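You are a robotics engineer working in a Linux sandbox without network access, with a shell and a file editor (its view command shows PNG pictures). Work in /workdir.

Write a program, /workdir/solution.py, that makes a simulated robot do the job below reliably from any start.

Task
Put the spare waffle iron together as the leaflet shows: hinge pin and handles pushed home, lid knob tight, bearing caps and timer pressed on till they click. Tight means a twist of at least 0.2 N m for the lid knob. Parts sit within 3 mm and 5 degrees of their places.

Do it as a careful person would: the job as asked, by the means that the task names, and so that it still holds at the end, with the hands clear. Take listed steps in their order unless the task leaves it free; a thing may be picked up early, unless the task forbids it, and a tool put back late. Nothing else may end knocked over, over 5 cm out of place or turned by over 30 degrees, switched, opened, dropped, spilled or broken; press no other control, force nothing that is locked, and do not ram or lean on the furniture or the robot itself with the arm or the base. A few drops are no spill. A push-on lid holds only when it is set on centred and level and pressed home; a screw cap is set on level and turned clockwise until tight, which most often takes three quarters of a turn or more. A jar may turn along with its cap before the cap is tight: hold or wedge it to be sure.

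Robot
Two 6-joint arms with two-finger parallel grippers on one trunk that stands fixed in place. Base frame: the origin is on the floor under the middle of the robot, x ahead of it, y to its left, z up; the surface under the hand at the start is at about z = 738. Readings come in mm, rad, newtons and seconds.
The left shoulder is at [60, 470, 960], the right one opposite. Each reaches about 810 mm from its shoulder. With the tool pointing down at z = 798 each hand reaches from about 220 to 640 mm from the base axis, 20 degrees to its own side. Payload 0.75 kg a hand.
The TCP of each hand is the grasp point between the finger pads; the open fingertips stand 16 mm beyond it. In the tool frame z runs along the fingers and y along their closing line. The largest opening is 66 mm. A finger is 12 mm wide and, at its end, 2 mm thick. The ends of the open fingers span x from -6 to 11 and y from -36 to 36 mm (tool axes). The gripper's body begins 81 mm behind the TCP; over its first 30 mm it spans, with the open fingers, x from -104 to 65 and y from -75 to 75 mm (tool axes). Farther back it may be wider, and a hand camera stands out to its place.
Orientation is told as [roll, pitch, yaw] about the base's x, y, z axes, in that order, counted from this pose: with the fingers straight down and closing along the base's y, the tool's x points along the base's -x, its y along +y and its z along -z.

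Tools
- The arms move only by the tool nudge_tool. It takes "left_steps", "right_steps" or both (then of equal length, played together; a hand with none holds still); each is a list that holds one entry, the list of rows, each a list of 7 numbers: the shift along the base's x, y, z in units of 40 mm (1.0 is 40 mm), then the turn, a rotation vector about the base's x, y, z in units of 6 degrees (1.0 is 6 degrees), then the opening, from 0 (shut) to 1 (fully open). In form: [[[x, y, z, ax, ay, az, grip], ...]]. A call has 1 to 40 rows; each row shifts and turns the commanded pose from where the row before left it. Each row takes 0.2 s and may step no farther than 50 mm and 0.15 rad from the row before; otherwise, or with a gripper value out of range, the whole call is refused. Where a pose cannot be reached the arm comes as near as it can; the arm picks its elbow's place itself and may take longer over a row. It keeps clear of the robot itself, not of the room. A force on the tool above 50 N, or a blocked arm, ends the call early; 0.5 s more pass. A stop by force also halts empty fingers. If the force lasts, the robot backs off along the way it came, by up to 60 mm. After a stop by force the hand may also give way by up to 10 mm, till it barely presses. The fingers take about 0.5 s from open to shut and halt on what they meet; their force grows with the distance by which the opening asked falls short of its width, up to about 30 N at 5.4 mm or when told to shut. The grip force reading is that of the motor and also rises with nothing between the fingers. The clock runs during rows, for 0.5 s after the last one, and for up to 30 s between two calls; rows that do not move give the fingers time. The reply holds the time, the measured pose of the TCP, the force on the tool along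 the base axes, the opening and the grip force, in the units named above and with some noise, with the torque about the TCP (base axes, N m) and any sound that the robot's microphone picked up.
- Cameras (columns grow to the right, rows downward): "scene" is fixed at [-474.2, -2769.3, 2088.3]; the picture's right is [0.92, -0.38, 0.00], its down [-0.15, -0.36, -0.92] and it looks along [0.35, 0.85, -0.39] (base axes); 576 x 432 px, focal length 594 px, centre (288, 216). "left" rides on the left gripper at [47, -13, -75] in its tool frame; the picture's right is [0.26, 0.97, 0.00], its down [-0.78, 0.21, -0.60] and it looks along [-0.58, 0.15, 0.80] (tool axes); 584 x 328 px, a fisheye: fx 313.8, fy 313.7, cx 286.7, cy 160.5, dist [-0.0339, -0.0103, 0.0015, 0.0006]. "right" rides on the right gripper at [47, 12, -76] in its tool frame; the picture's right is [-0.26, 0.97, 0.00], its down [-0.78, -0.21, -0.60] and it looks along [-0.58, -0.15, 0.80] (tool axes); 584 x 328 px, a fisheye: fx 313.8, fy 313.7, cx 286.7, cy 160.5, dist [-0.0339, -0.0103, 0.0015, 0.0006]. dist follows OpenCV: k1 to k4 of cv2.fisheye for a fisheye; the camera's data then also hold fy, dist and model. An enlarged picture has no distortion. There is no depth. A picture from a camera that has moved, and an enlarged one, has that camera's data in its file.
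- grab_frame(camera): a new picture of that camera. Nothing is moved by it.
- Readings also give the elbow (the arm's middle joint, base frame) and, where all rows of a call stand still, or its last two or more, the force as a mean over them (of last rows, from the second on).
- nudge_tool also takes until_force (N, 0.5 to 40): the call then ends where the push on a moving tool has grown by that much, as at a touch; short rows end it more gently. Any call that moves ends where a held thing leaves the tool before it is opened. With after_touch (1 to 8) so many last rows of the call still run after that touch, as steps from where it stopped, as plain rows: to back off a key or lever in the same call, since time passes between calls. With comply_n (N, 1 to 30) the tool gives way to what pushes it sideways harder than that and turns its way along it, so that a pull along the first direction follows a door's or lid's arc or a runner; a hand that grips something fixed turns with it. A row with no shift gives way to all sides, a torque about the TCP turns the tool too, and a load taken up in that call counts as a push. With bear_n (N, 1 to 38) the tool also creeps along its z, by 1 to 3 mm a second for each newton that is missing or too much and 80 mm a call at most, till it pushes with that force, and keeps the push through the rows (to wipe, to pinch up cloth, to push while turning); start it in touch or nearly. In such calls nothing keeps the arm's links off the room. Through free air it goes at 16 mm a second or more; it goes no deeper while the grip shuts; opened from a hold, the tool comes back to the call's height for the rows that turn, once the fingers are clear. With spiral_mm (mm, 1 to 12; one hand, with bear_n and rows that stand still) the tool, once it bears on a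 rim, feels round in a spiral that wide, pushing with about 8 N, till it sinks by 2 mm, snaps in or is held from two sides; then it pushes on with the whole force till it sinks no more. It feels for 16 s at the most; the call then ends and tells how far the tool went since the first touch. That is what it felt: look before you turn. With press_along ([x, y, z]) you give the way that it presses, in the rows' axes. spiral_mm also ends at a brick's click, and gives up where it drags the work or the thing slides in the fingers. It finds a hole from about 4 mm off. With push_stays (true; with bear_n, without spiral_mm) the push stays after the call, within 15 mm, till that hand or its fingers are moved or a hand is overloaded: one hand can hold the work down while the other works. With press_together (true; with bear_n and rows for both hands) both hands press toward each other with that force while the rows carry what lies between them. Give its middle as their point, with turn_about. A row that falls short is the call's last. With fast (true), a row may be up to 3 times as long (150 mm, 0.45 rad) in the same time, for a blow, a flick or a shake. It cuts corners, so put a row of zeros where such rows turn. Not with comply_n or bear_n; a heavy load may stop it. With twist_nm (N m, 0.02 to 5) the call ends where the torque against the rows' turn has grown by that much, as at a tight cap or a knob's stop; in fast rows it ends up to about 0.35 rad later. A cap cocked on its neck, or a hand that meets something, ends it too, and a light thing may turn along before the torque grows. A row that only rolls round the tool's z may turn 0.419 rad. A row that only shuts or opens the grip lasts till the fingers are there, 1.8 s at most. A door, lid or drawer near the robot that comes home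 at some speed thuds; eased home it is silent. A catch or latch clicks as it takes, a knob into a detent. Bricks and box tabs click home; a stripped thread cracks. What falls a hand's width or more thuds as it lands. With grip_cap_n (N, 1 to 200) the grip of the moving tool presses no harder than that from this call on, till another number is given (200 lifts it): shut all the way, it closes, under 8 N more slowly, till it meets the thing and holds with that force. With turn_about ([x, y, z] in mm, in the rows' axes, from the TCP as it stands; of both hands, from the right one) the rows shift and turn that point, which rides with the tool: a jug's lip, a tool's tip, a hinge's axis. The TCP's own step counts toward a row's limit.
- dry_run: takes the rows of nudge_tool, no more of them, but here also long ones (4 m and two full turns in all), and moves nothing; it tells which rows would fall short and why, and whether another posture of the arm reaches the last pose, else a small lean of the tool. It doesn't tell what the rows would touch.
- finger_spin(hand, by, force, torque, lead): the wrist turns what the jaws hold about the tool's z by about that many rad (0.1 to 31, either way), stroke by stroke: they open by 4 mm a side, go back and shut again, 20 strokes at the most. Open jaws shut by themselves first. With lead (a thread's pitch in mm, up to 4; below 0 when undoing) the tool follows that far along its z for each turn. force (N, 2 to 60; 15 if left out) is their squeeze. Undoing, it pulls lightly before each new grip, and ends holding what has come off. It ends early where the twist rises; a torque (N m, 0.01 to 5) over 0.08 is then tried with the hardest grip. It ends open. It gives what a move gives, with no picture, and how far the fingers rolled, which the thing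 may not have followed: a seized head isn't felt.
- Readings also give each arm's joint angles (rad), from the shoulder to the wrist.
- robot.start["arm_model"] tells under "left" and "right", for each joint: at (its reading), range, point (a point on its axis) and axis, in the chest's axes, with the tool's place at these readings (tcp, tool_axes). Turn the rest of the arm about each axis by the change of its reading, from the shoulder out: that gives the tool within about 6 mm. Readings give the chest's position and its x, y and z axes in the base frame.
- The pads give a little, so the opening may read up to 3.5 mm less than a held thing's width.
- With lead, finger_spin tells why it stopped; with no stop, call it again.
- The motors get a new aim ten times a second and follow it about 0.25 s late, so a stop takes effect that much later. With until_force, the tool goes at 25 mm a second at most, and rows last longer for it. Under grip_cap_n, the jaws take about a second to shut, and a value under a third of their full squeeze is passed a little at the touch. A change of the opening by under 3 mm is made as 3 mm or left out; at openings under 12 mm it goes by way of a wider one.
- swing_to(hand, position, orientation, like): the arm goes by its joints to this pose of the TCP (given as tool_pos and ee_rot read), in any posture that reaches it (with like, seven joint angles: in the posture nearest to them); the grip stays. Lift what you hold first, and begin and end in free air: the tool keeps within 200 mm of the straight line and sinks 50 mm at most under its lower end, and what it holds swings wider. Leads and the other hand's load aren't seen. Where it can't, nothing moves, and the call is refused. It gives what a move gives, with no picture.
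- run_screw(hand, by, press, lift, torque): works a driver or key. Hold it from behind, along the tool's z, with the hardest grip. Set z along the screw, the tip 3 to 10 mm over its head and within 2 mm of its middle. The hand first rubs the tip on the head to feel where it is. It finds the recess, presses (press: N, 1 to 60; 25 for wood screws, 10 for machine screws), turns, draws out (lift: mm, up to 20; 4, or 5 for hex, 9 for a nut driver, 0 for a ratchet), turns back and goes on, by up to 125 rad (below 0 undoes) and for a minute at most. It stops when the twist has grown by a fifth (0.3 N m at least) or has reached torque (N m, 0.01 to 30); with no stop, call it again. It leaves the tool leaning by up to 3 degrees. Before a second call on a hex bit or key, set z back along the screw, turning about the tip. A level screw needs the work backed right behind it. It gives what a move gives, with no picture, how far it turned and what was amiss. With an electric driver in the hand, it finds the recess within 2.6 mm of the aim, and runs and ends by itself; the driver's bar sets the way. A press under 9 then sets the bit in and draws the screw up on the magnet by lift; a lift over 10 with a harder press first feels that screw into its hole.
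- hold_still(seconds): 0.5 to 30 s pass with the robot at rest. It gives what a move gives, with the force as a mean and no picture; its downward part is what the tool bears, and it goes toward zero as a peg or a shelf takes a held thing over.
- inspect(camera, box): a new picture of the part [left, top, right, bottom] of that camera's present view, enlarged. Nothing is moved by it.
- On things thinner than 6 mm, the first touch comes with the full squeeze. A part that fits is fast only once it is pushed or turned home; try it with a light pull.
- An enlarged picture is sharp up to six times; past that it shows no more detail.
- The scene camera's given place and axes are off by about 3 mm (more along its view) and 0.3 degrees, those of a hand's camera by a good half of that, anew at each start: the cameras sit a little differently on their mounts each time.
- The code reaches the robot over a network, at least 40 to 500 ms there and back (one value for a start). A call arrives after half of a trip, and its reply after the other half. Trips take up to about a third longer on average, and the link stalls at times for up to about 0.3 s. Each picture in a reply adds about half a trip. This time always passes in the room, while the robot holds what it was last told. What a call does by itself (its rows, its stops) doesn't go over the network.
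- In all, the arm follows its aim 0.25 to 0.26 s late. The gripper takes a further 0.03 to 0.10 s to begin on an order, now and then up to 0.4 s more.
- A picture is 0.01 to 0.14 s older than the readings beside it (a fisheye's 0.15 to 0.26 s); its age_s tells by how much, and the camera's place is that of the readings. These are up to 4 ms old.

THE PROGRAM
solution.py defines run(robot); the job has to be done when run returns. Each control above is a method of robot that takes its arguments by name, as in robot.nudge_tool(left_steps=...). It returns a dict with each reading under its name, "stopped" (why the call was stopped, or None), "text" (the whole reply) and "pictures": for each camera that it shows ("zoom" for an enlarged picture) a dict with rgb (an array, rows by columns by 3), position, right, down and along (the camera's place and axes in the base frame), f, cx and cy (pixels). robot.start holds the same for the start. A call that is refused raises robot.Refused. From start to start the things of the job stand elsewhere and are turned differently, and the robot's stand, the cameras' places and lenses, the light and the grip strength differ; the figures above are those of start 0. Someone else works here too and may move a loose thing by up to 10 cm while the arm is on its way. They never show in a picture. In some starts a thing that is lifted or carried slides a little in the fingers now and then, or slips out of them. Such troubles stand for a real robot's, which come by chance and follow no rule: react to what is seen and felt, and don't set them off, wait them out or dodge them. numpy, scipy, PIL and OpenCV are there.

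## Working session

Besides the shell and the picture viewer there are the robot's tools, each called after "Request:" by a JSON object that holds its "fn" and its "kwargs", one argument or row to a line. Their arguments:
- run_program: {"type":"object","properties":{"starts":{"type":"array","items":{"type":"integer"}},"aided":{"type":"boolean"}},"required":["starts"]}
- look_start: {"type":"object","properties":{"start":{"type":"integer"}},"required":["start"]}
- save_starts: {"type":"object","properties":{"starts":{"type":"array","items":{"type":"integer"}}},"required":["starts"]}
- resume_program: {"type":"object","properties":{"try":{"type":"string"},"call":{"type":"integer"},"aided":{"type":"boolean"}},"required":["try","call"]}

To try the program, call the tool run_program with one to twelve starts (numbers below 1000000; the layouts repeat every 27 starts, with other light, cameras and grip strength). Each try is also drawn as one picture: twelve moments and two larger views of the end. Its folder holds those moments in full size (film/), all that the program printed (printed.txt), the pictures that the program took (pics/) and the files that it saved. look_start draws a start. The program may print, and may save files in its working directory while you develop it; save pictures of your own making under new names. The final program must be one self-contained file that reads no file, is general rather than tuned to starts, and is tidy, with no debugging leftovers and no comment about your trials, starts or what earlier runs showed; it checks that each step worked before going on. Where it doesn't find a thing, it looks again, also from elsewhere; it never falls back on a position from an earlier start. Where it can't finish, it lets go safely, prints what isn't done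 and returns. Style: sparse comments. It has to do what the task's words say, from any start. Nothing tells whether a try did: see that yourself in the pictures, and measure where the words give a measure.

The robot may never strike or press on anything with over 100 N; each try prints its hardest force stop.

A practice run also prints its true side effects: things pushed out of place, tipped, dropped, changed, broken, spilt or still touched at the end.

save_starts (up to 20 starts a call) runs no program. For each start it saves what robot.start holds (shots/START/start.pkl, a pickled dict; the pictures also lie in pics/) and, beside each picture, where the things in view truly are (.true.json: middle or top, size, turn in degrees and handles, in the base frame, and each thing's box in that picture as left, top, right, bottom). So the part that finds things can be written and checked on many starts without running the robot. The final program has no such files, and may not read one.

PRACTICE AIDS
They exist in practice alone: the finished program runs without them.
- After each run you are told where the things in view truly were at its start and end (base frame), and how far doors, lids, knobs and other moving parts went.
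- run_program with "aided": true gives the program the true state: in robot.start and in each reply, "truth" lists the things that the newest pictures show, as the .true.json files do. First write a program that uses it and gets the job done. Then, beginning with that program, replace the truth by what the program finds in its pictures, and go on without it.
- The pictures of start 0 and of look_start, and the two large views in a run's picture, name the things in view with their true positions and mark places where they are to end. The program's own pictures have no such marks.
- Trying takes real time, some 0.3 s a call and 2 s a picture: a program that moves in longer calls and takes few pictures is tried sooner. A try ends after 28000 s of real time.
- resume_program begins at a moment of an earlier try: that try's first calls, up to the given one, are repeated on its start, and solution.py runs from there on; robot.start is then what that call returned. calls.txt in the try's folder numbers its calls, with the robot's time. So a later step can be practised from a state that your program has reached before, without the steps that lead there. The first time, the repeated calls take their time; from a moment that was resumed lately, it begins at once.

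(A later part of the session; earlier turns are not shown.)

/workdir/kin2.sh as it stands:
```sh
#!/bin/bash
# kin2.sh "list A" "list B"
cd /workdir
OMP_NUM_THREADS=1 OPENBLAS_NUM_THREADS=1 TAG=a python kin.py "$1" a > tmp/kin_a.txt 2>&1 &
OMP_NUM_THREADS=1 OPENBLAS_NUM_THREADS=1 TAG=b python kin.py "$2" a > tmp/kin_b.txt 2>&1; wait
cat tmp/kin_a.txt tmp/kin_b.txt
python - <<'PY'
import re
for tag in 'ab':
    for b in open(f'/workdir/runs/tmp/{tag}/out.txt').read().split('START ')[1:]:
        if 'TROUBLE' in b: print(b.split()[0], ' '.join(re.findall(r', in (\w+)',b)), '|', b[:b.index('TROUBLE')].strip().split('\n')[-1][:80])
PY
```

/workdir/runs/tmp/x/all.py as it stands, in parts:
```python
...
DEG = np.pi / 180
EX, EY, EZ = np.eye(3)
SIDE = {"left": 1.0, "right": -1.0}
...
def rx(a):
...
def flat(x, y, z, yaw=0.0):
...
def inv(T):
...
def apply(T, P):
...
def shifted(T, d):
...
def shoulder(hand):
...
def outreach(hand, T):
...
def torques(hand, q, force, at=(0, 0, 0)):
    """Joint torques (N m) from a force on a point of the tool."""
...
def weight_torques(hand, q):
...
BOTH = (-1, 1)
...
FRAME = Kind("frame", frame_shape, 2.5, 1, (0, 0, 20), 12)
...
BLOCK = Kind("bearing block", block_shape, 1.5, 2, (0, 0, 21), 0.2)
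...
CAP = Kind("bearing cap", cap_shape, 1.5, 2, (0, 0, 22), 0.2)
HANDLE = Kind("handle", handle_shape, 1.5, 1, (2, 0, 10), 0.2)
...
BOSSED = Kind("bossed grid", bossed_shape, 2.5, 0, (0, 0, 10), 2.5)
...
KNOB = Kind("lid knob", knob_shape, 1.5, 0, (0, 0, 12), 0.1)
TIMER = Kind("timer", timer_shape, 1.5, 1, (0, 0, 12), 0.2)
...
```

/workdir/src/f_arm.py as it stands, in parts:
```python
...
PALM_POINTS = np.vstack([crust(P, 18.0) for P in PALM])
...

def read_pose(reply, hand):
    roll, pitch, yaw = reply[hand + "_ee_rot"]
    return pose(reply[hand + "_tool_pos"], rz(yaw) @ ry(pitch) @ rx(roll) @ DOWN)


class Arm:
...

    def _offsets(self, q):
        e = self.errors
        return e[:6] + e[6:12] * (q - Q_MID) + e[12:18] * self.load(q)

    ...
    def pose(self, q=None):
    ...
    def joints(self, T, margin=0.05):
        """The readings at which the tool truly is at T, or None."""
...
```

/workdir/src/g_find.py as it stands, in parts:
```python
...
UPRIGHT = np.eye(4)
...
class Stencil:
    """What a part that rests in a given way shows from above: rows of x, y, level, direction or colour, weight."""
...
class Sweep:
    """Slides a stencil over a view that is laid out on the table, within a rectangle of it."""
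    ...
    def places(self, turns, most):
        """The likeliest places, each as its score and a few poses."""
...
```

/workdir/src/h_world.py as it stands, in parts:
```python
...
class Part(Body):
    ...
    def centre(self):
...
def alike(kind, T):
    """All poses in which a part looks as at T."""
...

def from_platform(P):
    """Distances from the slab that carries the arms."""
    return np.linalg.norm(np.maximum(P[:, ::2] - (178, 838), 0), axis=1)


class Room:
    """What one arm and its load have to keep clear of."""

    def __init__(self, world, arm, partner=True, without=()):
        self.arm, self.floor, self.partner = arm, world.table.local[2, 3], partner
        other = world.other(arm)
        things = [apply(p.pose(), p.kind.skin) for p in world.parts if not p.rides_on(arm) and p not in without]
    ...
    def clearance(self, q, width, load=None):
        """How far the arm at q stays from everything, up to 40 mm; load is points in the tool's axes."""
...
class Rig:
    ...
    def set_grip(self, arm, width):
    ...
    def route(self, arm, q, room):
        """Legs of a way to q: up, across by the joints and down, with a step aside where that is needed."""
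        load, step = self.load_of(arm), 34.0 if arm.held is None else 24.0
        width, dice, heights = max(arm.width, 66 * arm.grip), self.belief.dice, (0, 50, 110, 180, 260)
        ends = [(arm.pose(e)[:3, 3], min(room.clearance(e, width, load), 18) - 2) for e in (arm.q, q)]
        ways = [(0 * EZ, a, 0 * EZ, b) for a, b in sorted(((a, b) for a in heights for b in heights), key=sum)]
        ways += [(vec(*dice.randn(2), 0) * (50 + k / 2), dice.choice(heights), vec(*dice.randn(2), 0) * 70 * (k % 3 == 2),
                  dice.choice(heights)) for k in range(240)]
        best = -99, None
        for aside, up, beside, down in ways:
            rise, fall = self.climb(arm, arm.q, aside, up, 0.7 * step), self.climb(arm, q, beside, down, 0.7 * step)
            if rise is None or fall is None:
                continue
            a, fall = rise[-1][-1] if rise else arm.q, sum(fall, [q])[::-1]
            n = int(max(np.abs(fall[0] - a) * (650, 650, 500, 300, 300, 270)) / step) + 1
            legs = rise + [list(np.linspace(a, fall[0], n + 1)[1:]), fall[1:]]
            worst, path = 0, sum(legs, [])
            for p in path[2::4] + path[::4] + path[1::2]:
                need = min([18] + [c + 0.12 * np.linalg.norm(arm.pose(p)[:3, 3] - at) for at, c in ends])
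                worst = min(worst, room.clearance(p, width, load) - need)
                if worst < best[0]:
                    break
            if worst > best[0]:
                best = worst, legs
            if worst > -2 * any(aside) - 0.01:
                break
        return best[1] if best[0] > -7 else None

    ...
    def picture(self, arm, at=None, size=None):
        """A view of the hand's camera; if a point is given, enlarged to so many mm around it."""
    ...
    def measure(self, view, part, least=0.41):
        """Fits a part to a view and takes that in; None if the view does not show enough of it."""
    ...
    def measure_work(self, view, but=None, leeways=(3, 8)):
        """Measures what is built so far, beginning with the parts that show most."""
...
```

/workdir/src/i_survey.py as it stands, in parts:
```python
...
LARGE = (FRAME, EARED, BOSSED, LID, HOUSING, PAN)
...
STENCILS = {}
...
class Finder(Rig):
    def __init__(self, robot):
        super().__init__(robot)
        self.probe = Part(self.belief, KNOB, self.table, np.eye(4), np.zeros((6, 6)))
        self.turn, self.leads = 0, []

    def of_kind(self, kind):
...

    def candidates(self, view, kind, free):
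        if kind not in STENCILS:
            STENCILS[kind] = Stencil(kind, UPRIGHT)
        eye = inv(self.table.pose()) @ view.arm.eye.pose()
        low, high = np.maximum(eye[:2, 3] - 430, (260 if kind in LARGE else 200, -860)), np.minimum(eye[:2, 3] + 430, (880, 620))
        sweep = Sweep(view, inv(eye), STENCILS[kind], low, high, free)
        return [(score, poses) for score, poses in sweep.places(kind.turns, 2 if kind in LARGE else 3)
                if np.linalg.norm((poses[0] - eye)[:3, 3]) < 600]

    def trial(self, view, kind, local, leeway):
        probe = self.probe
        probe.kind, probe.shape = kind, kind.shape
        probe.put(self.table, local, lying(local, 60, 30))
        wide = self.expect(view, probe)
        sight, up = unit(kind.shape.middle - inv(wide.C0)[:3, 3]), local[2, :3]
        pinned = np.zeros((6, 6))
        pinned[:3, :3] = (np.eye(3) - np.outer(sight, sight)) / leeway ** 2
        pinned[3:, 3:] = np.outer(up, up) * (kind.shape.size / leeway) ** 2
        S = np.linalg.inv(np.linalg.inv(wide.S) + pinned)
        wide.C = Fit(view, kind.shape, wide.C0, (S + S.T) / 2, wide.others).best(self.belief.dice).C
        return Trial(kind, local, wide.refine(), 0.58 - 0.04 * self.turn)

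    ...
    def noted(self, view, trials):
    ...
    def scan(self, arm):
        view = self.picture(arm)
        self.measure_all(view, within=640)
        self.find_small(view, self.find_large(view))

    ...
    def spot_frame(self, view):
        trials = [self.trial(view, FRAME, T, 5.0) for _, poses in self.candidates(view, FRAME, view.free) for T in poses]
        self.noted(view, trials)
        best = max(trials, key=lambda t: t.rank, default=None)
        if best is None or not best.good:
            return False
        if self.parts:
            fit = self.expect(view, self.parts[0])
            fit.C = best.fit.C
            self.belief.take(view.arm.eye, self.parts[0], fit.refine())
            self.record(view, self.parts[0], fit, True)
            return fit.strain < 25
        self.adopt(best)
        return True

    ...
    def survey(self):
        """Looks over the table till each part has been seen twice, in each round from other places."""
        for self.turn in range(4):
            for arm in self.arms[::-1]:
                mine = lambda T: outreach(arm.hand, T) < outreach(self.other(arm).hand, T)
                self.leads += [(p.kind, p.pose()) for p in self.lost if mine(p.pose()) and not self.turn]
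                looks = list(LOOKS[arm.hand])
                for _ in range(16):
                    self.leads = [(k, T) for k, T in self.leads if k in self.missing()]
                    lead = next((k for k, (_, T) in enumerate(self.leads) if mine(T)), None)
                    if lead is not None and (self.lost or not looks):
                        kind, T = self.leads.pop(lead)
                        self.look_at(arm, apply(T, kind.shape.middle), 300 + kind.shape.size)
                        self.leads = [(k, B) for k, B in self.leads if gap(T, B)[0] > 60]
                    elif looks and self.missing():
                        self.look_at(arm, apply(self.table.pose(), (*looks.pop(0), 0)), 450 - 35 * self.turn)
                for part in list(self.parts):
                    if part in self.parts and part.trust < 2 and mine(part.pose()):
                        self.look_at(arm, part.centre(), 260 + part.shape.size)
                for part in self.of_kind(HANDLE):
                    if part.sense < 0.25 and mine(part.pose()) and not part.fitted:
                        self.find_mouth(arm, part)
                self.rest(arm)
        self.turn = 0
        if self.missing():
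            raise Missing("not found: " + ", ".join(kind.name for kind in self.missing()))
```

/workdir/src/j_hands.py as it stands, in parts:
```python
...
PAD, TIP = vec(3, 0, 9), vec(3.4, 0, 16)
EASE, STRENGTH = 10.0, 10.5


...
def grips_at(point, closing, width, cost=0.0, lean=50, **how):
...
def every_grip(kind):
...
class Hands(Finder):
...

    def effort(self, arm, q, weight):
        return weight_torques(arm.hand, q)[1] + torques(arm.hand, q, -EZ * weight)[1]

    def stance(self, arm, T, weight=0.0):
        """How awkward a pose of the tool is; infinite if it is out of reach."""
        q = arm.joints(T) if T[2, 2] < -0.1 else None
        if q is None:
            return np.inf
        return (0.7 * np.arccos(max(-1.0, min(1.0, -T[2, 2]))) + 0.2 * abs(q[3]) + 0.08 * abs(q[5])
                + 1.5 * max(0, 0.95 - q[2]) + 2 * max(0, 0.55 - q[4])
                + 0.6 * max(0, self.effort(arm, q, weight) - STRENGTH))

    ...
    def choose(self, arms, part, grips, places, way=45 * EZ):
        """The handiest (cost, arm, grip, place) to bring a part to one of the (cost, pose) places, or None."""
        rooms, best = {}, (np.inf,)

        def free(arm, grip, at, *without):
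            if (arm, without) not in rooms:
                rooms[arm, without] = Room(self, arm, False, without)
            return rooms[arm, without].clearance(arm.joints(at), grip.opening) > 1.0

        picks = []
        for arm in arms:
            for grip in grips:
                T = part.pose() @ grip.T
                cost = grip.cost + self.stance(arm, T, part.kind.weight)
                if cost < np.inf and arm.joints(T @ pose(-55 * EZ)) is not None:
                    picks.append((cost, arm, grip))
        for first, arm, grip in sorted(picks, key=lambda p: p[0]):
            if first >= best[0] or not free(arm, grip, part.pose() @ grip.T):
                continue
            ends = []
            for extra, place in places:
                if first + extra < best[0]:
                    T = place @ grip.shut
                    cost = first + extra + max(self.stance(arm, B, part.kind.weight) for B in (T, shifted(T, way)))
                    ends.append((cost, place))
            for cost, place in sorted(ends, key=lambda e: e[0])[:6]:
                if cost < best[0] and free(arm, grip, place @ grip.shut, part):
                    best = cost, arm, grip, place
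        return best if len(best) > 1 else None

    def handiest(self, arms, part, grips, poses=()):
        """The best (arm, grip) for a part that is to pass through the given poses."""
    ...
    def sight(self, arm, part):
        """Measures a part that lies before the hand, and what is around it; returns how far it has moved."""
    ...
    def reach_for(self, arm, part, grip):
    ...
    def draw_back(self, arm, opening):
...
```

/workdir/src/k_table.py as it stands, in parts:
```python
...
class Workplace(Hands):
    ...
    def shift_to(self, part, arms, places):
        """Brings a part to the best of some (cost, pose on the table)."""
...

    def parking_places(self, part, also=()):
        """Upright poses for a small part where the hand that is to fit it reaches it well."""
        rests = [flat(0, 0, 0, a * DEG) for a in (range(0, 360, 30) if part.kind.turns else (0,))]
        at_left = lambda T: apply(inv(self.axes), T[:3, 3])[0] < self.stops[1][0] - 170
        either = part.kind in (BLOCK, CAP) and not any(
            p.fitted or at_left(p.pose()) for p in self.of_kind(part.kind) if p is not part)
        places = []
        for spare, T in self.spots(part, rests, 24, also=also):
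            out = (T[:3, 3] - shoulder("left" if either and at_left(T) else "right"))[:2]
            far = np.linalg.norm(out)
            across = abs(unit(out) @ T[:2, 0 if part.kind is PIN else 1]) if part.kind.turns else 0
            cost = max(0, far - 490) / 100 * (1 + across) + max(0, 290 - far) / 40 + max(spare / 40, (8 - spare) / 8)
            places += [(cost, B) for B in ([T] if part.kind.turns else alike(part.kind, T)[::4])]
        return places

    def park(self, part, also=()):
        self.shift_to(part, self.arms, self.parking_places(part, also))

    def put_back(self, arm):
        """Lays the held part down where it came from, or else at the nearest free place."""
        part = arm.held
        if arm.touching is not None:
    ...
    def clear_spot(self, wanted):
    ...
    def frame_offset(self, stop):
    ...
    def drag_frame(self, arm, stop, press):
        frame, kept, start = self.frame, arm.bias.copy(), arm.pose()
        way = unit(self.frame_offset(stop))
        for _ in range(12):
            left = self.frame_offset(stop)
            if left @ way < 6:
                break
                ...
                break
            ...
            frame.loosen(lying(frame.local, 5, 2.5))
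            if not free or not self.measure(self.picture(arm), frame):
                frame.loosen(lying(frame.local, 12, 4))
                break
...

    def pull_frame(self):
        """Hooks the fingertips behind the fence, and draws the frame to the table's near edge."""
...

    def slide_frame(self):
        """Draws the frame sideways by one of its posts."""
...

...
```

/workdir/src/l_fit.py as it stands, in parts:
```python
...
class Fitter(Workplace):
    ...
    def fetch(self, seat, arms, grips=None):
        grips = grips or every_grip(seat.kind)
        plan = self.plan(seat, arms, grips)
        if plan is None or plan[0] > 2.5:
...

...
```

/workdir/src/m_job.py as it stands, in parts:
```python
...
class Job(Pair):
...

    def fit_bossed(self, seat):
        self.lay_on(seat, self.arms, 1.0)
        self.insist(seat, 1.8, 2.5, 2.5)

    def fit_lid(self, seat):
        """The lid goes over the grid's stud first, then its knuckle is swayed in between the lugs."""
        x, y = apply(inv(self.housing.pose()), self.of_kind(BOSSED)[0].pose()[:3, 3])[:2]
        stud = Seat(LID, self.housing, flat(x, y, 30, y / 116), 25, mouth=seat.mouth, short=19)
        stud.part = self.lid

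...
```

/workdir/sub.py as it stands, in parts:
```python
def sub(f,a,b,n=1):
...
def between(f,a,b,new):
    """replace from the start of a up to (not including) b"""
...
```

View /workdir/tmp/a.png

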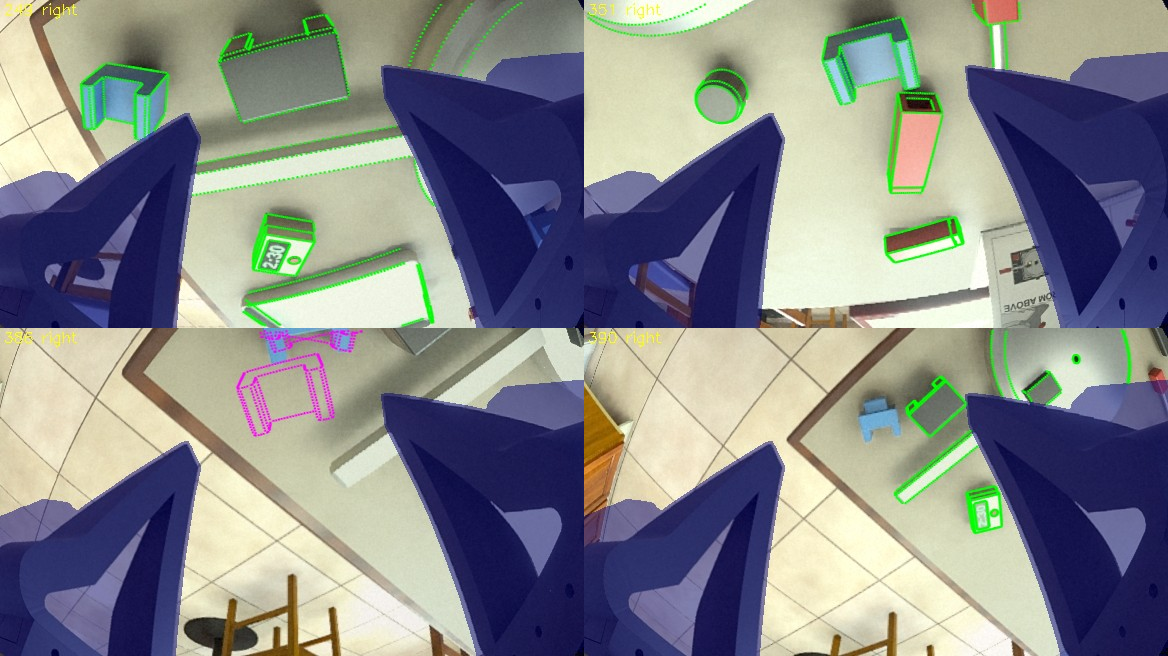

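```bash
cd /workdir && cat src/g_find.py; sed -n 1,33p src/d_parts.py; sed -n 62,84p src/d_parts.py; sed -n 109,156p src/d_parts.py
```

```text
# ---------------------------------------------------------------- finding parts on the table

RED, BLUE, DARK, GREEN, PLAIN = range(5)
UPRIGHT = np.eye(4)


def colours(view):
    """How much each pixel is red, blue, dark, green, or none of these."""
    if not hasattr(view, "colours"):
        rgb = cv2.GaussianBlur(view.rgb.astype(np.float32), (0, 0), 1.0)
        light = rgb.mean(2)
        r, g, b = np.moveaxis(rgb + 8, 2, 0)
        bright = np.percentile(light[view.free], 85) if view.free.any() else 200
        red, blue, green = (np.clip(v, 0, 1) for v in (
            ((r - g) / r - 0.25) / 0.12, ((b - r) / b - 0.25) / 0.15, ((g - r) / g - 0.12) / 0.1 * (g > b)))
        vivid = np.maximum(red, blue)
        dark = np.clip((0.68 - light / bright) / 0.15, 0, 1) * (1 - vivid)
        view.colours = np.array([red, blue, dark, green, (1 - vivid) * (1 - dark)], np.float32)
    return view.colours


def paint(kind, P):
    """The colour of points on a part, or -1 where it tells nothing."""
    x, y, z = P.T
    if kind is FRAME:
        return np.where((abs(x - 140) < 20) & (abs(y + 72) < 18), RED, DARK)
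    if kind is PIN:
        return np.where(y < -17, RED, -1)
    if kind is TIMER:
        top = np.where((abs(x) < 16) & (abs(y - 6.5) < 6), GREEN, np.where(np.hypot(x, y + 9.4) < 3.5, RED, -1))
        return np.where(z > 18, np.where((abs(x) > 8) & (y < -4), PLAIN, top), PLAIN)
    return np.full(len(P), {BLOCK: BLUE, HANDLE: RED, CAP: DARK, KNOB: DARK, EARED: DARK, BOSSED: DARK}.get(kind, -1))


def some(rows, most):
    return rows[np.random.RandomState(0).permutation(len(rows))[:most]]


def tint(view, kind, C):
    """How well the colours in a view agree with a part at C."""
    P = some(kind.skin, 1500)
    uv = view.cam.pixels(apply(C, P))
    shown = view.inside(uv) & ~kind.shape.hides(P, inv(C)[:3, 3], -1.5)
    colour, (u, v) = paint(kind, P)[shown], uv[shown].round().astype(int).T
    agree = [min(1.0, colours(view)[c, v, u][colour == c].mean() * (3 if c == GREEN else 1))
             for c in np.unique(colour) if c >= 0 and (colour == c).sum() > 3]
    return np.mean(agree) if agree else 1.0


class Stencil:
    """What a part that rests in a given way shows from above: rows of x, y, level, direction or colour, weight."""

    def __init__(self, kind, rest):
        s, above = kind.shape, apply(inv(rest), (0, 0, 5000))
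        X, seen, outline = s.facing(above)
        P, D = apply(rest, X), s.D @ rest[:3, :3].T
        keep = seen & (np.abs(D[:, 2]) < 0.3) & ~s.hides(X, above)
        keep &= (np.maximum(s.A @ rest[2, :3], s.B @ rest[2, :3]) > 0.5) & (P[:, 2] > 3)
        level = lambda z: np.round(z / 6) * 6
        edges = np.c_[P[:, :2], level(P[:, 2]), np.arctan2(D[:, 1], D[:, 0]), 1.0 + outline]
        self.edges = some(edges[keep], 110)
        self.edges[:, 4] /= self.edges[:, 4].sum()
        P, colour = apply(rest, kind.skin), paint(kind, kind.skin)
        keep = (colour >= 0) & ~s.hides(kind.skin, above, -0.8)
        groups = [some(np.c_[P[:, :2], level(P[:, 2]), colour][keep & (colour == c)], 16) for c in set(colour[keep])]
        self.spots = np.vstack([np.zeros((0, 5))] + [np.c_[g, np.full(len(g), 0.6 / len(g) / len(groups))]
                                                     for g in groups])
        self.reach = np.linalg.norm(self.edges[:, :2], axis=1).max()


class Sweep:
    """Slides a stencil over a view that is laid out on the table, within a rectangle of it."""

    def __init__(self, view, C, stencil, low, high, free):
        self.view, self.C, self.stencil, self.free = view, C, stencil, free
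        self.cell = np.clip(stencil.reach / 28, 1.5, 4.0)
        self.pad = int(stencil.reach / self.cell) + 6
        self.count = np.maximum(((high - low) / self.cell).astype(int), 1)
        self.origin = low - self.pad * self.cell
        self.grid = np.moveaxis(np.indices(self.count + 2 * self.pad), 0, -1) * self.cell + self.origin
        scale = view.cam.f[0] / np.linalg.norm(apply(C, (*(low + high) / 2, 0)))
        self.blur = 2 if scale * self.cell < 2.8 else 4 if scale * self.cell < 5.5 else 7
        self.levels, self.layers = {}, {}

    def layer(self, z, direction=None, colour=None):
        if z not in self.levels:
            P = apply(self.C, np.dstack([self.grid, np.full(self.grid.shape[:2], z)]))
            uv = self.view.cam.pixels(P)
            ok = self.view.inside(uv) & (P[..., 2] > 30)
            u, v = np.moveaxis(np.where(ok[..., None], uv + 0.5, 0).astype(int), -1, 0)
            self.levels[z] = u, v, (ok & self.free[v, u]).astype(np.float32), np.gradient(uv, axis=(0, 1))
        u, v, ok, (along_x, along_y) = self.levels[z]
        key = z, direction, colour
        if key not in self.layers:
            if colour is None:
                t = along_x * np.cos(direction * np.pi / 16) + along_y * np.sin(direction * np.pi / 16)
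                k = np.round(np.arctan2(t[..., 0], -t[..., 1]) / np.pi * BINS).astype(int) % BINS
                self.layers[key] = self.view.edge_maps(self.blur)[k, v, u] * ok
            else:
                self.layers[key] = (colours(self.view)[colour, v, u] - 0.5) * ok
        return self.layers[key], ok

    def scores(self, yaw, first, count):
        total, shown = np.zeros((2, *count), np.float32)
        R = rz(yaw)[:2, :2] / self.cell
        for rows in (self.stencil.edges, self.stencil.spots):
            places = np.round(rows[:, :2] @ R.T).astype(int) + self.pad + first
            for (i, j), (z, what, weight) in zip(places.tolist(), rows[:, 2:].tolist()):
                if rows is self.stencil.edges:
                    layer, ok = self.layer(z, direction=round((what + yaw) / np.pi * 16) % 16)
                    shown += weight * ok[i:i + count[0], j:j + count[1]]
                else:
                    layer, ok = self.layer(z, colour=int(what))
                total += weight * layer[i:i + count[0], j:j + count[1]]
        return total / np.maximum(shown, 0.75) - (shown < 0.45)

    def places(self, turns, most):
        """The likeliest places, each as its score and a few poses."""
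        step = self.cell / self.stencil.reach
        yaws = np.arange(0, 2 * np.pi / turns, max(2 * step, 6 * DEG)) if turns else np.zeros(1)
        stack = np.array([self.scores(yaw, 0, self.count) for yaw in yaws])
        best, found = stack.max(0), []
        while len(found) < most and best.max() > 0.12:
            at = np.array(np.unravel_index(best.argmax(), best.shape))
            by_yaw, poses = stack[(slice(None), *(slice(max(a - 2, 0), a + 3) for a in at))].max((1, 2)), []
            for _ in range(2 if turns else 1):
                coarse = yaws[by_yaw.argmax()]
                by_yaw[np.abs(wrap(yaws - coarse, 2 * np.pi / max(turns, 1))) < 0.5] = -9
                fine = coarse + (np.arange(-3, 4) * 1.5 * DEG if turns else np.zeros(1))
                near = np.array([self.scores(yaw, at - 3, (7, 7)) for yaw in fine])
                k, i, j = np.unravel_index(near.argmax(), near.shape)
                poses.append((near.max(), flat(*self.grid[tuple(at + self.pad - 3 + (i, j))], 0, fine[k])))
            top = max(score for score, _ in poses)
            found.append((top, [T for score, T in poses if score > 0.7 * top]))
            best[np.linalg.norm(np.moveaxis(np.indices(best.shape), 0, -1) - at, axis=2) * self.cell < 28] = -9
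        return found


# ---------------------------------------------------------------- the parts, in mm from the middle of their foot

BOTH = (-1, 1)


def frame_shape(s):
    s.box(pm(170), pm(105), (2, 17.6), r=3)
    s.prism(rectangle(pm(105.5), pm(95.5)), (17.6, 20.5), caps=(INNER, CREASE), sides=False)
    s.prism(rectangle(pm(101.5), pm(91.5))[::-1], (17.6, 20.5), caps=(INNER, CREASE), sides=False)
    s.solid(cuboid(pm(105.5), pm(95.5), (17.6, 20.5)), cuboid(pm(101.5), pm(91.5), (0, 50)))
    for x in (-150, 150):
        s.box(pm(14.8, x), pm(27.7), (17.6, 104), r=0.8, caps=(INNER, CREASE), solid=False)
        s.solid(cuboid(pm(14.8, x), pm(27.7), (17.6, 104)), cuboid(pm(8.2, x), pm(12.2), (90, 120)), r=1)
        s.prism(rectangle(pm(7, x), pm(11))[::-1], (90, 102.8), caps=(None, CREASE), sides=False)
        s.prism(rectangle(pm(8.2, x), pm(12.2))[::-1], (90, 104), caps=(None, CREASE), sides=False)
    s.patch(pm(22, 140), pm(20, -71.7), 18.1)
    s.ring(4, 19, (1, 0), (0, 1), centre=(-140, -72))


def pan_shape(s):
    for k in BOTH:
        for a, b, out in (((k * 100, -80), (k * 100, 80), k * EX), ((-90, k * 90), (90, k * 90), k * EY)):
            c, d = a - 2 * out[:2], b - 2 * out[:2]
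            s.line((*a, 16.3), (*b, 16.3), out, EZ)
            s.line((*c, 16.3), (*d, 16.3), -out, EZ)
            s.line((*a, 0), (*b, 0), out, -EZ, r=3)
            s.line((*c, 2), (*d, 2), -out, EZ, INNER)
        s.box(pm(22), pm(1.5, k * 88.5), (17, 32))
    s.solid(cuboid(pm(100), pm(90), (0, 16.3)), cuboid(pm(98), pm(88), (2, 50)), r=2)


            s.line((j * 15.7, k * 88.5, 26), (j * 15.7, k * 93.5, 26), (-j, 0, 0), EZ)
        knuckle(s, pm(5.8, k * 21.8), 40, lambda P: P[:, 2] > -0.6)
        s.box((-121.5, -93), pm(5.5, k * 21.5), (15.5, 25), skip=(1,))


def cap_shape(s):
    s.box(pm(15.4), pm(24.4), (28, 36.2), r=1.5)
    for k in BOTH:
        s.box(pm(15.5), pm(5.55, k * 18.95), (0, 28), caps=(CREASE, None), solid=False, skip=(1 - k,))
        s.solid(cuboid(pm(15.5), pm(5.55, k * 18.95), (0, 28)), cuboid(pm(12.5), pm(19.5), (-5, 50)))
        for j in BOTH:
            s.line((j * 15.5, k * 13.4, 1), (j * 15.5, k * 13.4, 28), (j, 0, 0), (0, -k, 0))
            s.line((j * 12.5, k * 13.4, 1), (j * 12.5, k * 13.4, 28), (-j, 0, 0), (0, -k, 0))


def handle_shape(s):
    s.prism(rectangle(pm(12), (0, 20)), (-36.8, 29.5), "x")
    s.solid(cuboid((-36.8, 29.5), pm(12), (0, 20)), cuboid((-50, 20), pm(8), pm(6.1, 10)))
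    s.box((29.5, 37), pm(12), (0, 20), r=2, skip=(3,))
    s.prism(rectangle(pm(8), pm(6.1, 10))[::-1], (-35.4, 20), "x", caps=(CREASE, None), sides=False)


def eared_shape(s):
def lid_shape(s):
    s.ring(94.4, 0, (1, 0), (0, -1))
    s.rod(95, (0.6, 24.7))
    s.ring(95, 24.7, (1, 0), (1, 1))
    s.ring(84, 34.4, (1, 1), (0.1, 1))
    s.solid(drum(84, (0, 34.4)))
    s.ring(4.5, 35, (-1, 0), (0, 1))
    s.box((40.5, 75), pm(11.7), (35, 46), caps=(None, CREASE))
    s.box((96, 250), pm(7.1), (17, 27), skip=(3,))
    knuckle(s, pm(15), 10, lambda P: P[:, 0] < 0.5)
    s.box((-110.4, -94), pm(15), (8, 19.5), skip=(1,))


def pin_shape(s):
    s.box(pm(10), (-45, -15), (0, 20), r=2)
    s.rod(4, (-15, 44.5), (10, 0), "y")
    s.ring(4, 44.5, (1, 0), (0, 1), centre=(10, 0), axis="y", r=0.5)


def knob_shape(s):
    s.rod(15, (6.2, 18.6))
    s.ring(15, 18.6, (1, 0), (1, 1))
    s.ring(13.3, 21, (1, 1), (0, 1))
    s.ring(15, 6.2, (1, 0), (1, -1))
    s.solid(drum(13.3, (6, 21)))


def timer_shape(s):
    s.box(pm(24), pm(18), (10, 19.5), r=2)
    s.box(pm(24), pm(18), (0, 10), caps=(CREASE, None))
    s.patch(pm(19), (-1.4, 14.4), 19.7)
    s.ring(4.5, 20.5, (1, 0), (0, 1), centre=(0, -9.4))


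class Kind:
    """turns: how many ways round it looks the same (0: any); centre: of its weight; weight: about, in N."""

    def __init__(self, name, draw, step, turns, centre, weight):
        self.name, self.turns, self.centre, self.weight = name, turns, vec(*centre), weight
        self.shape = Shape(step)
        draw(self.shape)
        self.shape.done()
        self.skin = self.shape.skin(3.0)
        self.coarse = thinned(self.skin, 9.0)
        self.field = 2.2 * self.shape.size + 80


FRAME = Kind("frame", frame_shape, 2.5, 1, (0, 0, 20), 12)
```

```bash
cd /workdir && cp -r src tmp/src_bak6 && grep -h -A12 "== take bearing block" runs/0[34]*/out.txt | grep "held" | cut -c1-11 | sort | uniq -c; cat > tmp/p.py <<'E'
from sub import *
# frame not in its own way
sub('i_survey.py', '''        trials = [self.trial(view, FRAME, T, 5.0) for _, poses in self.candidates(view, FRAME, view.free) for T in poses]
        self.noted(view, trials)
''', '''        known, self.parts = self.parts, []
        trials = [self.trial(view, FRAME, T, 5.0) for _, poses in self.candidates(view, FRAME, view.free) for T in poses]
        self.parts = known
        self.noted(view, trials)
''')
# body check in joints
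sub('h_world.py', '''def from_platform(P):
    """Distances from the slab that carries the arms."""
    return np.linalg.norm(np.maximum(P[:, ::2] - (178, 838), 0), axis=1)


''', '')
sub('f_arm.py', '''def read_pose(reply, hand):''', '''def from_platform(P):
    """Distances from the slab that carries the arms."""
    return np.linalg.norm(np.maximum(P[:, ::2] - (178, 838), 0), axis=1)


def from_body(hand, T):
    P = apply(T, PALM_POINTS)
    return min(from_platform(P).min(), np.linalg.norm((P - shoulder(hand))[:, :2], axis=1).min() - 35)


def read_pose(reply, hand):''')
sub('f_arm.py', '''        if q is None:
            return None
        q = q - self._offsets(q - self.errors[:6])''', '''        if q is None or margin and T[0, 3] < 420 and from_body(self.hand, T) < 12:
            return None
        q = q - self._offsets(q - self.errors[:6])''')
# effort
sub('j_hands.py', '''    def effort(self, arm, q, weight):
        return weight_torques(arm.hand, q)[1] + torques(arm.hand, q, -EZ * weight)[1]

''', '')
sub('f_arm.py', '''    def _offsets(self, q):''', '''    def effort(self, q, weight):
        """The torque on the shoulder with a weight in the hand."""
        return weight_torques(self.hand, q)[1] + torques(self.hand, q, -EZ * weight)[1]

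    def _offsets(self, q):''')
sub('j_hands.py', 'self.effort(arm, ', 'arm.effort(', 0)
sub('j_hands.py', 'EASE, STRENGTH = 10.0, 10.5\n', '')
sub('f_arm.py', 'Q_MID = ', 'EASE, STRAIN, STRENGTH = 10.0, 10.5, 11.0\nQ_MID = ')
sub('j_hands.py', '- STRENGTH))', '- STRAIN))')
sub('j_hands.py', '''                    ends.append((cost, place))
''', '''                    if cost < np.inf and arm.effort(arm.joints(T), part.kind.weight) < STRENGTH:
                        ends.append((cost, place))
''')
sub('h_world.py', '''                worst = min(worst, room.clearance(p, width, load) - need)
''', '''                worst = min(worst, room.clearance(p, width, load) - need, 20 * (strength - arm.effort(p, arm.borne)))
''')
sub('h_world.py', '''        best = -99, None
''', '''        best, strength = (-99, None), max(STRENGTH, arm.effort(arm.q, arm.borne) + 0.2)
''')
# frame to and fro
between('k_table.py', '    def slide_frame(self):', None, '''    def slide_frame(self, stop, arm=None):
        """Moves the frame sideways by one of its posts."""
        for _ in range(3):
            offset = self.frame_offset(stop)
            if abs(offset @ self.axes[:3, 0]) < 15:
                return
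            hand = arm or (self.left if offset[1] > 0 else self.right)
            x = -150 * SIDE[hand.hand]
            grips = grips_at((x, 0, 72), EY, 56, lean=70, play=5) + grips_at((x, 0, 80), EX, 30, 0.3, 70)
            _, grip = self.handiest([hand], self.frame, grips, [shifted(self.frame.pose(), offset)])
            self.reach_for(hand, self.frame, grip)
            self.set_grip(hand, 0)
            self.drag_frame(hand, stop, 0)
            self.draw_back(hand, grip.opening)
            self.sight(hand, self.frame)

    def bring_frame(self):
        for _ in range(3):
            if self.frame_offset(self.stops[0]) @ self.axes[:3, 1] < -15:
                self.pull_frame()
        self.slide_frame(self.stops[1])
        self.lanes = []

    def frame_to_left(self, within):
        """Draws the frame along the table's edge till its middle is so near the left shoulder."""
        stop = self.stops[1].copy()
        while outreach("left", self.axes @ flat(*stop, 0)) > within:
            stop[0] -= 5
        self.clear_spot(apply(self.axes @ flat(*stop, 0), FRAME.coarse))
        self.slide_frame(stop, self.left)
''')
sub('k_table.py', '''            if not free or not self.measure(self.picture(arm), frame):
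''', '''            view = self.picture(arm)
            if not free or not (self.measure_work(view) if frame.fitted else self.measure(view, frame)):
''')
sub('m_job.py', '''    def fit_bossed(self, seat):
''', '''    def fit_bossed(self, seat):
        """The left arm cannot hold the grid out so far, so the frame comes to meet it."""
        if not seat.part.fitted and seat.part.centre()[1] > 0:
            self.frame_to_left(615)
''')
sub('m_job.py', '''        x, y = apply(inv(self.housing.pose()), self.of_kind(BOSSED)[0].pose()[:3, 3])[:2]
''', '''        self.slide_frame(self.stops[1], self.left)
        x, y = apply(inv(self.housing.pose()), self.of_kind(BOSSED)[0].pose()[:3, 3])[:2]
''')
# other rests
sub('g_find.py', '''def colours(view):''', '''def resting(kind, R):
    """The pose of a part that lies on the table, turned by R."""
    P = kind.skin @ R.T
    return pose((*-P[:, :2].mean(0), -P[:, 2].min()), R)


def toppled(kind):
    """The ways in which a small part can lie other than upright, so far as they look different."""
    ways = {BLOCK: (ry, rx), CAP: (ry, rx), HANDLE: (rx,), KNOB: (rx,), TIMER: (rx, ry)}.get(kind, ())
    turns = [about(k * np.pi / 2) for about in ways for k in (BOTH if kind is TIMER else (1,))]
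    return [resting(kind, R) for R in turns + [rx(np.pi)] * (kind in (BLOCK, CAP, KNOB, TIMER))]


def colours(view):''')
between('i_survey.py', '    def candidates(self, view, kind, free):', '    def trial(', '''    def candidates(self, view, kind, free):
        if kind not in STENCILS:
            STENCILS[kind] = [(rest, Stencil(kind, rest)) for rest in [UPRIGHT] + toppled(kind)]
        eye, found = inv(self.table.pose()) @ view.arm.eye.pose(), []
        low, high = np.maximum(eye[:2, 3] - 430, (260 if kind in LARGE else 200, -860)), np.minimum(eye[:2, 3] + 430, (880, 620))
        for rest, stencil in STENCILS[kind][:None if self.turn or kind in self.handled else 1]:
            sweep = Sweep(view, inv(eye), stencil, low, high, free)
            found += [(score, [T @ rest for T in poses])
                      for score, poses in sweep.places(kind.turns if abs(rest[2, 2]) > 0.5 else 1, 2 if kind in LARGE else 3)]
        return [(score, poses) for score, poses in found if np.linalg.norm((poses[0] - eye)[:3, 3]) < 600]

''')
sub('i_survey.py', 'self.turn, self.leads = 0, []', 'self.turn, self.leads, self.handled = 0, [], []')
sub('i_survey.py', '''        for self.turn in range(4):
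            for arm in self.arms[::-1]:
''', '''        self.handled = [p.kind for p in self.lost]
        arms = self.arms if self.lost and self.lost[0].centre()[1] > 0 else self.arms[::-1]
        for self.turn in range(4):
            for arm in arms:
''')
sub('k_table.py', '''    def park(self, part, also=()):
        self.shift_to(part, self.arms, self.parking_places(part, also))
''', '''    def park(self, part, also=()):
        """One that lies on its head is first turned onto a side."""
        if part.pose()[2, 2] < -0.5:
            self.shift_to(part, self.arms, self.parking_places(part, also, toppled(part.kind)[0]))
        self.shift_to(part, self.arms, self.parking_places(part, also, UPRIGHT))
''')
sub('k_table.py', '''    def parking_places(self, part, also=()):
        """Upright poses for a small part where the hand that is to fit it reaches it well."""
        rests = [flat(0, 0, 0, a * DEG) for a in (range(0, 360, 30) if part.kind.turns else (0,))]
''', '''    def parking_places(self, part, also, rest):
        """Poses for a small part where the hand that is to fit it reaches it well."""
        rests = [flat(0, 0, 0, a * DEG) @ rest for a in range(0, 360, 30)]
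''')
sub('k_table.py', '''            places += [(cost, B) for B in ([T] if part.kind.turns else alike(part.kind, T)[::4])]
''', '''            places.append((cost, T))
''')
sub('l_fit.py', '''        grips = grips or every_grip(seat.kind)
''', '''        if seat.part.pose()[2, 2] < 0.7:
            self.park(seat.part)
        grips = grips or every_grip(seat.kind)
''')
E
PYTHONPATH=. python tmp/p.py; grep -n "effort" src/*.py | cut -c1-140; cat src/dev_kin.py
```

```text
     24    held w36
     23    held w37
src/dev_kin.py:39:            print('   both', seat.kind.name[:5], seat.part.pose()[:2, 3].round(), round(yaw_of(seat.part.pose()) / DEG), '
src/dev_kin.py:50:        say('     put', 'r %.0f tilt %.0f effort %.1f' % (np.linalg.norm((T[:3, 3] - shoulder(arm.hand))[:2]), np.arccos(-
src/f_arm.py:121:    def effort(self, q, weight):
src/h_world.py:192:        best, strength = (-99, None), max(STRENGTH, arm.effort(arm.q, arm.borne) + 0.2)
src/h_world.py:203:                worst = min(worst, room.clearance(p, width, load) - need, 20 * (strength - arm.effort(p, arm.borne)))
src/j_hands.py:100:                + 0.6 * max(0, arm.effort(q, weight) - STRAIN))
src/j_hands.py:133:                    if cost < np.inf and arm.effort(arm.joints(T), part.kind.weight) < STRENGTH:
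src/j_hands.py:216:        found = [(max(arm.effort(arm.q, weight), ease), 0 * EZ)]
src/j_hands.py:223:                found.append((max(arm.effort(q, weight), ease) + far / 500, shift))
src/j_hands.py:230:        if part.pose()[2, 3] < self.table.pose()[2, 3] + 8 and arm.effort(arm.q, part.kind.weight) > ease:

class Kin:
    """kinematic stand-in: arms go exactly where planned, pictures always agree"""
    def send(self, plans, **how):
        for arm in plans:
            arm.q = arm.last.copy()
            arm.width = 66 * arm.grip if arm.grip > 0 or getattr(arm, 'meets', None) is None else arm.meets
        self.calls += 1
        return True
    calls = pics = 0
    def get_in_step(self, arm): pass
    def picture(self, arm, *a):
        self.pics += 1
        return type('V', (), dict(arm=arm))
    def measure(self, view, part, least=0): return True
    def measure_work(self, *a, **k): return True
    def measure_all(self, *a, **k): pass
    def troubled(self, t):
        import traceback; say('TROUBLE', t); traceback.print_exc(file=OUT); print('   trouble', self.doing, t)
    def press(self, *a):
        super().press(*a); self.clicks += 1
    def move_large(self, part, *a):
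        print(' mv', part.kind.name[:3], end=''); super().move_large(part, *a)
    def stroke(self, *a): return True
    def draw_nearer(self, part):
        was = part.pose(); super().draw_nearer(part); print('   drag', part.kind.name, gap(was, part.pose())[0].round())
    def poke(self, *a): super().poke(*a)
    def fit_handle(self, seat):
        super().fit_handle(seat); self.poke(self.right, seat, vec(37, 0, 12))
    def do_step(self, step, seat):
        self.doing = seat.kind.name; say(' step', seat.kind.name); super().do_step(step, seat)
    doing = 'table'
    def calibrate_mount(self, arm): pass
    def study_by_both(self, *a): pass
    def bring_by_both(self, seat, lead):
        plan = self.plan_both(seat, seat.part.pose())
        if plan:
            for arm, g in zip(self.arms, plan[1:]): arm.meets = g.width
            print('   both', seat.kind.name[:5], seat.part.pose()[:2, 3].round(), round(yaw_of(seat.part.pose()) / DEG), '%.1f' % plan[0], *[(int(apply(g.T, PAD)[0]), round(np.arccos(-g.T[2, 2] * .99999) / DEG), round(Room(self, a, False, [seat.part]).clearance(a.joints(seat.part.pose() @ g.T), g.opening)), round(float(self.effort(a, a.joints(B @ g.T), seat.kind.weight / 2)), 1)) for a, g, B in zip(self.arms, plan[1:], (seat.pose(), seat.part.pose()))], end='')
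        super().bring_by_both(seat, lead)
    def grasp(self, arm, part, grip):
        arm.meets = grip.width
        super().grasp(arm, part, grip)
    def take(self, arm, part, grip):
        T = part.pose() @ grip.T
        say('  take', part.kind.name, arm.hand, 'r %.0f tilt %.0f slant %.0f' % (np.linalg.norm((T[:3, 3] - shoulder(arm.hand))[:2]), np.arccos(-T[2, 2] * .99999) / DEG, grip.slant / DEG))
        super().take(arm, part, grip)
    def let_go(self, arm, base, local, cov):
        T = arm.pose()
        say('     put', 'r %.0f tilt %.0f effort %.1f' % (np.linalg.norm((T[:3, 3] - shoulder(arm.hand))[:2]), np.arccos(-T[2, 2] * .99999) / DEG, self.effort(arm, arm.q, arm.held.kind.weight)))
        super().let_go(arm, base, local, cov)
for _name in ('learn',): pass
```

```bash
cd /workdir && sed -i 's/self.effort(a, /a.effort(/; s/self.effort(arm, /arm.effort(/' src/dev_kin.py && ./kin2.sh "[19,2]" "[5]" | cut -c1-260; grep -A3 "step bossed" runs/tmp/[ab]/out.txt
```

```text
 mv hou   trouble table no way to move the bearing cap
   trouble table no way to move the bearing cap
   trouble table no way to move the bearing cap
19 15 table: no way to move the bearing cap calls 125 pics 28 cpu 10 [ 680. -195.]
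 mv hou   both housi [405. 284.] -122 1.0 (-116, 20, 32, 10.3) (232, 20, 12, 11.0)   both eared [353. 184.] -36 2.7 (-64, 30, 17, 10.6) (0, 30, 6, 10.2)2 15 ok calls 733 pics 221 cpu 73 [ 369.38 -130.  ]
 mv hou   both housi [470. 277.] -123 1.7 (-116, 40, 31, 10.8) (232, 30, 13, 10.9)   both eared [455. 147.] -52 3.0 (-64, 40, 18, 11.0) (0, 30, 7, 10.5)5 15 ok calls 744 pics 229 cpu 70 [ 441.39 -130.  ]
19 attempt prepare park shift_to attempt prepare park shift_to attempt prepare park shift_to attempt prepare park shift_to |      put r 333 tilt 0 effort 5.7
runs/tmp/a/out.txt: step bossed grid
runs/tmp/a/out.txt-  take bossed grid left r 643 tilt 30 slant 0
runs/tmp/a/out.txt-     put r 612 tilt 30 effort 10.3
runs/tmp/a/out.txt- step lid
--
runs/tmp/b/out.txt: step bossed grid
runs/tmp/b/out.txt-  take bossed grid left r 699 tilt 40 slant 0
runs/tmp/b/out.txt-     put r 609 tilt 40 effort 10.0
runs/tmp/b/out.txt- step lid
```

```bash
cd /workdir && ls && wc -l src/*.py && cat mk.sh && cat kin2.sh
```

```text
__pycache__
alltruth.txt
bundle.py
calib.py
crop.py
dims1.pkl
errm.py
errm2.py
exp1.py
exp10.py
exp11.py
exp12.py
exp13.py
exp14.py
exp15.py
exp2.py
exp3.py
exp4.py
exp5.py
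exp6.py
exp7.py
exp8.py
exp9.py
fing.py
kin.py
kin2.sh
lg.sh
m2.py
meas.py
mk.sh
mont.py
pics
plot.py
pmodels.py
rep.py
replay.py
res.py
runs
shots
showlog.py
solution.py
src
start0
sub.py
tmp
topview.py
tune.py
vv.py
   218 src/a_core.py
   182 src/b_shape.py
   113 src/c_edge.py
   167 src/d_parts.py
    52 src/dev_kin.py
   177 src/dev_log.py
    82 src/dev_min.py
   170 src/e_belief.py
   222 src/f_arm.py
   151 src/g_find.py
   351 src/h_world.py
   305 src/i_survey.py
   344 src/j_hands.py
   264 src/k_table.py
   263 src/l_fit.py
   263 src/l_pair.py
   320 src/m_job.py
  3644 total
#!/bin/bash
# usage: mk.sh extra files...
cat src/[a-z]_*.py "$@" > solution.py && python -m py_compile solution.py && wc -l solution.py
#!/bin/bash
# kin2.sh "list A" "list B"
cd /workdir
OMP_NUM_THREADS=1 OPENBLAS_NUM_THREADS=1 TAG=a python kin.py "$1" a > tmp/kin_a.txt 2>&1 &
OMP_NUM_THREADS=1 OPENBLAS_NUM_THREADS=1 TAG=b python kin.py "$2" a > tmp/kin_b.txt 2>&1; wait
cat tmp/kin_a.txt tmp/kin_b.txt
python - <<'PY'
import re
for tag in 'ab':
    for b in open(f'/workdir/runs/tmp/{tag}/out.txt').read().split('START ')[1:]:
        if 'TROUBLE' in b: print(b.split()[0], ' '.join(re.findall(r', in (\w+)',b)), '|', b[:b.index('TROUBLE')].strip().split('\n')[-1][:80])
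PY
```

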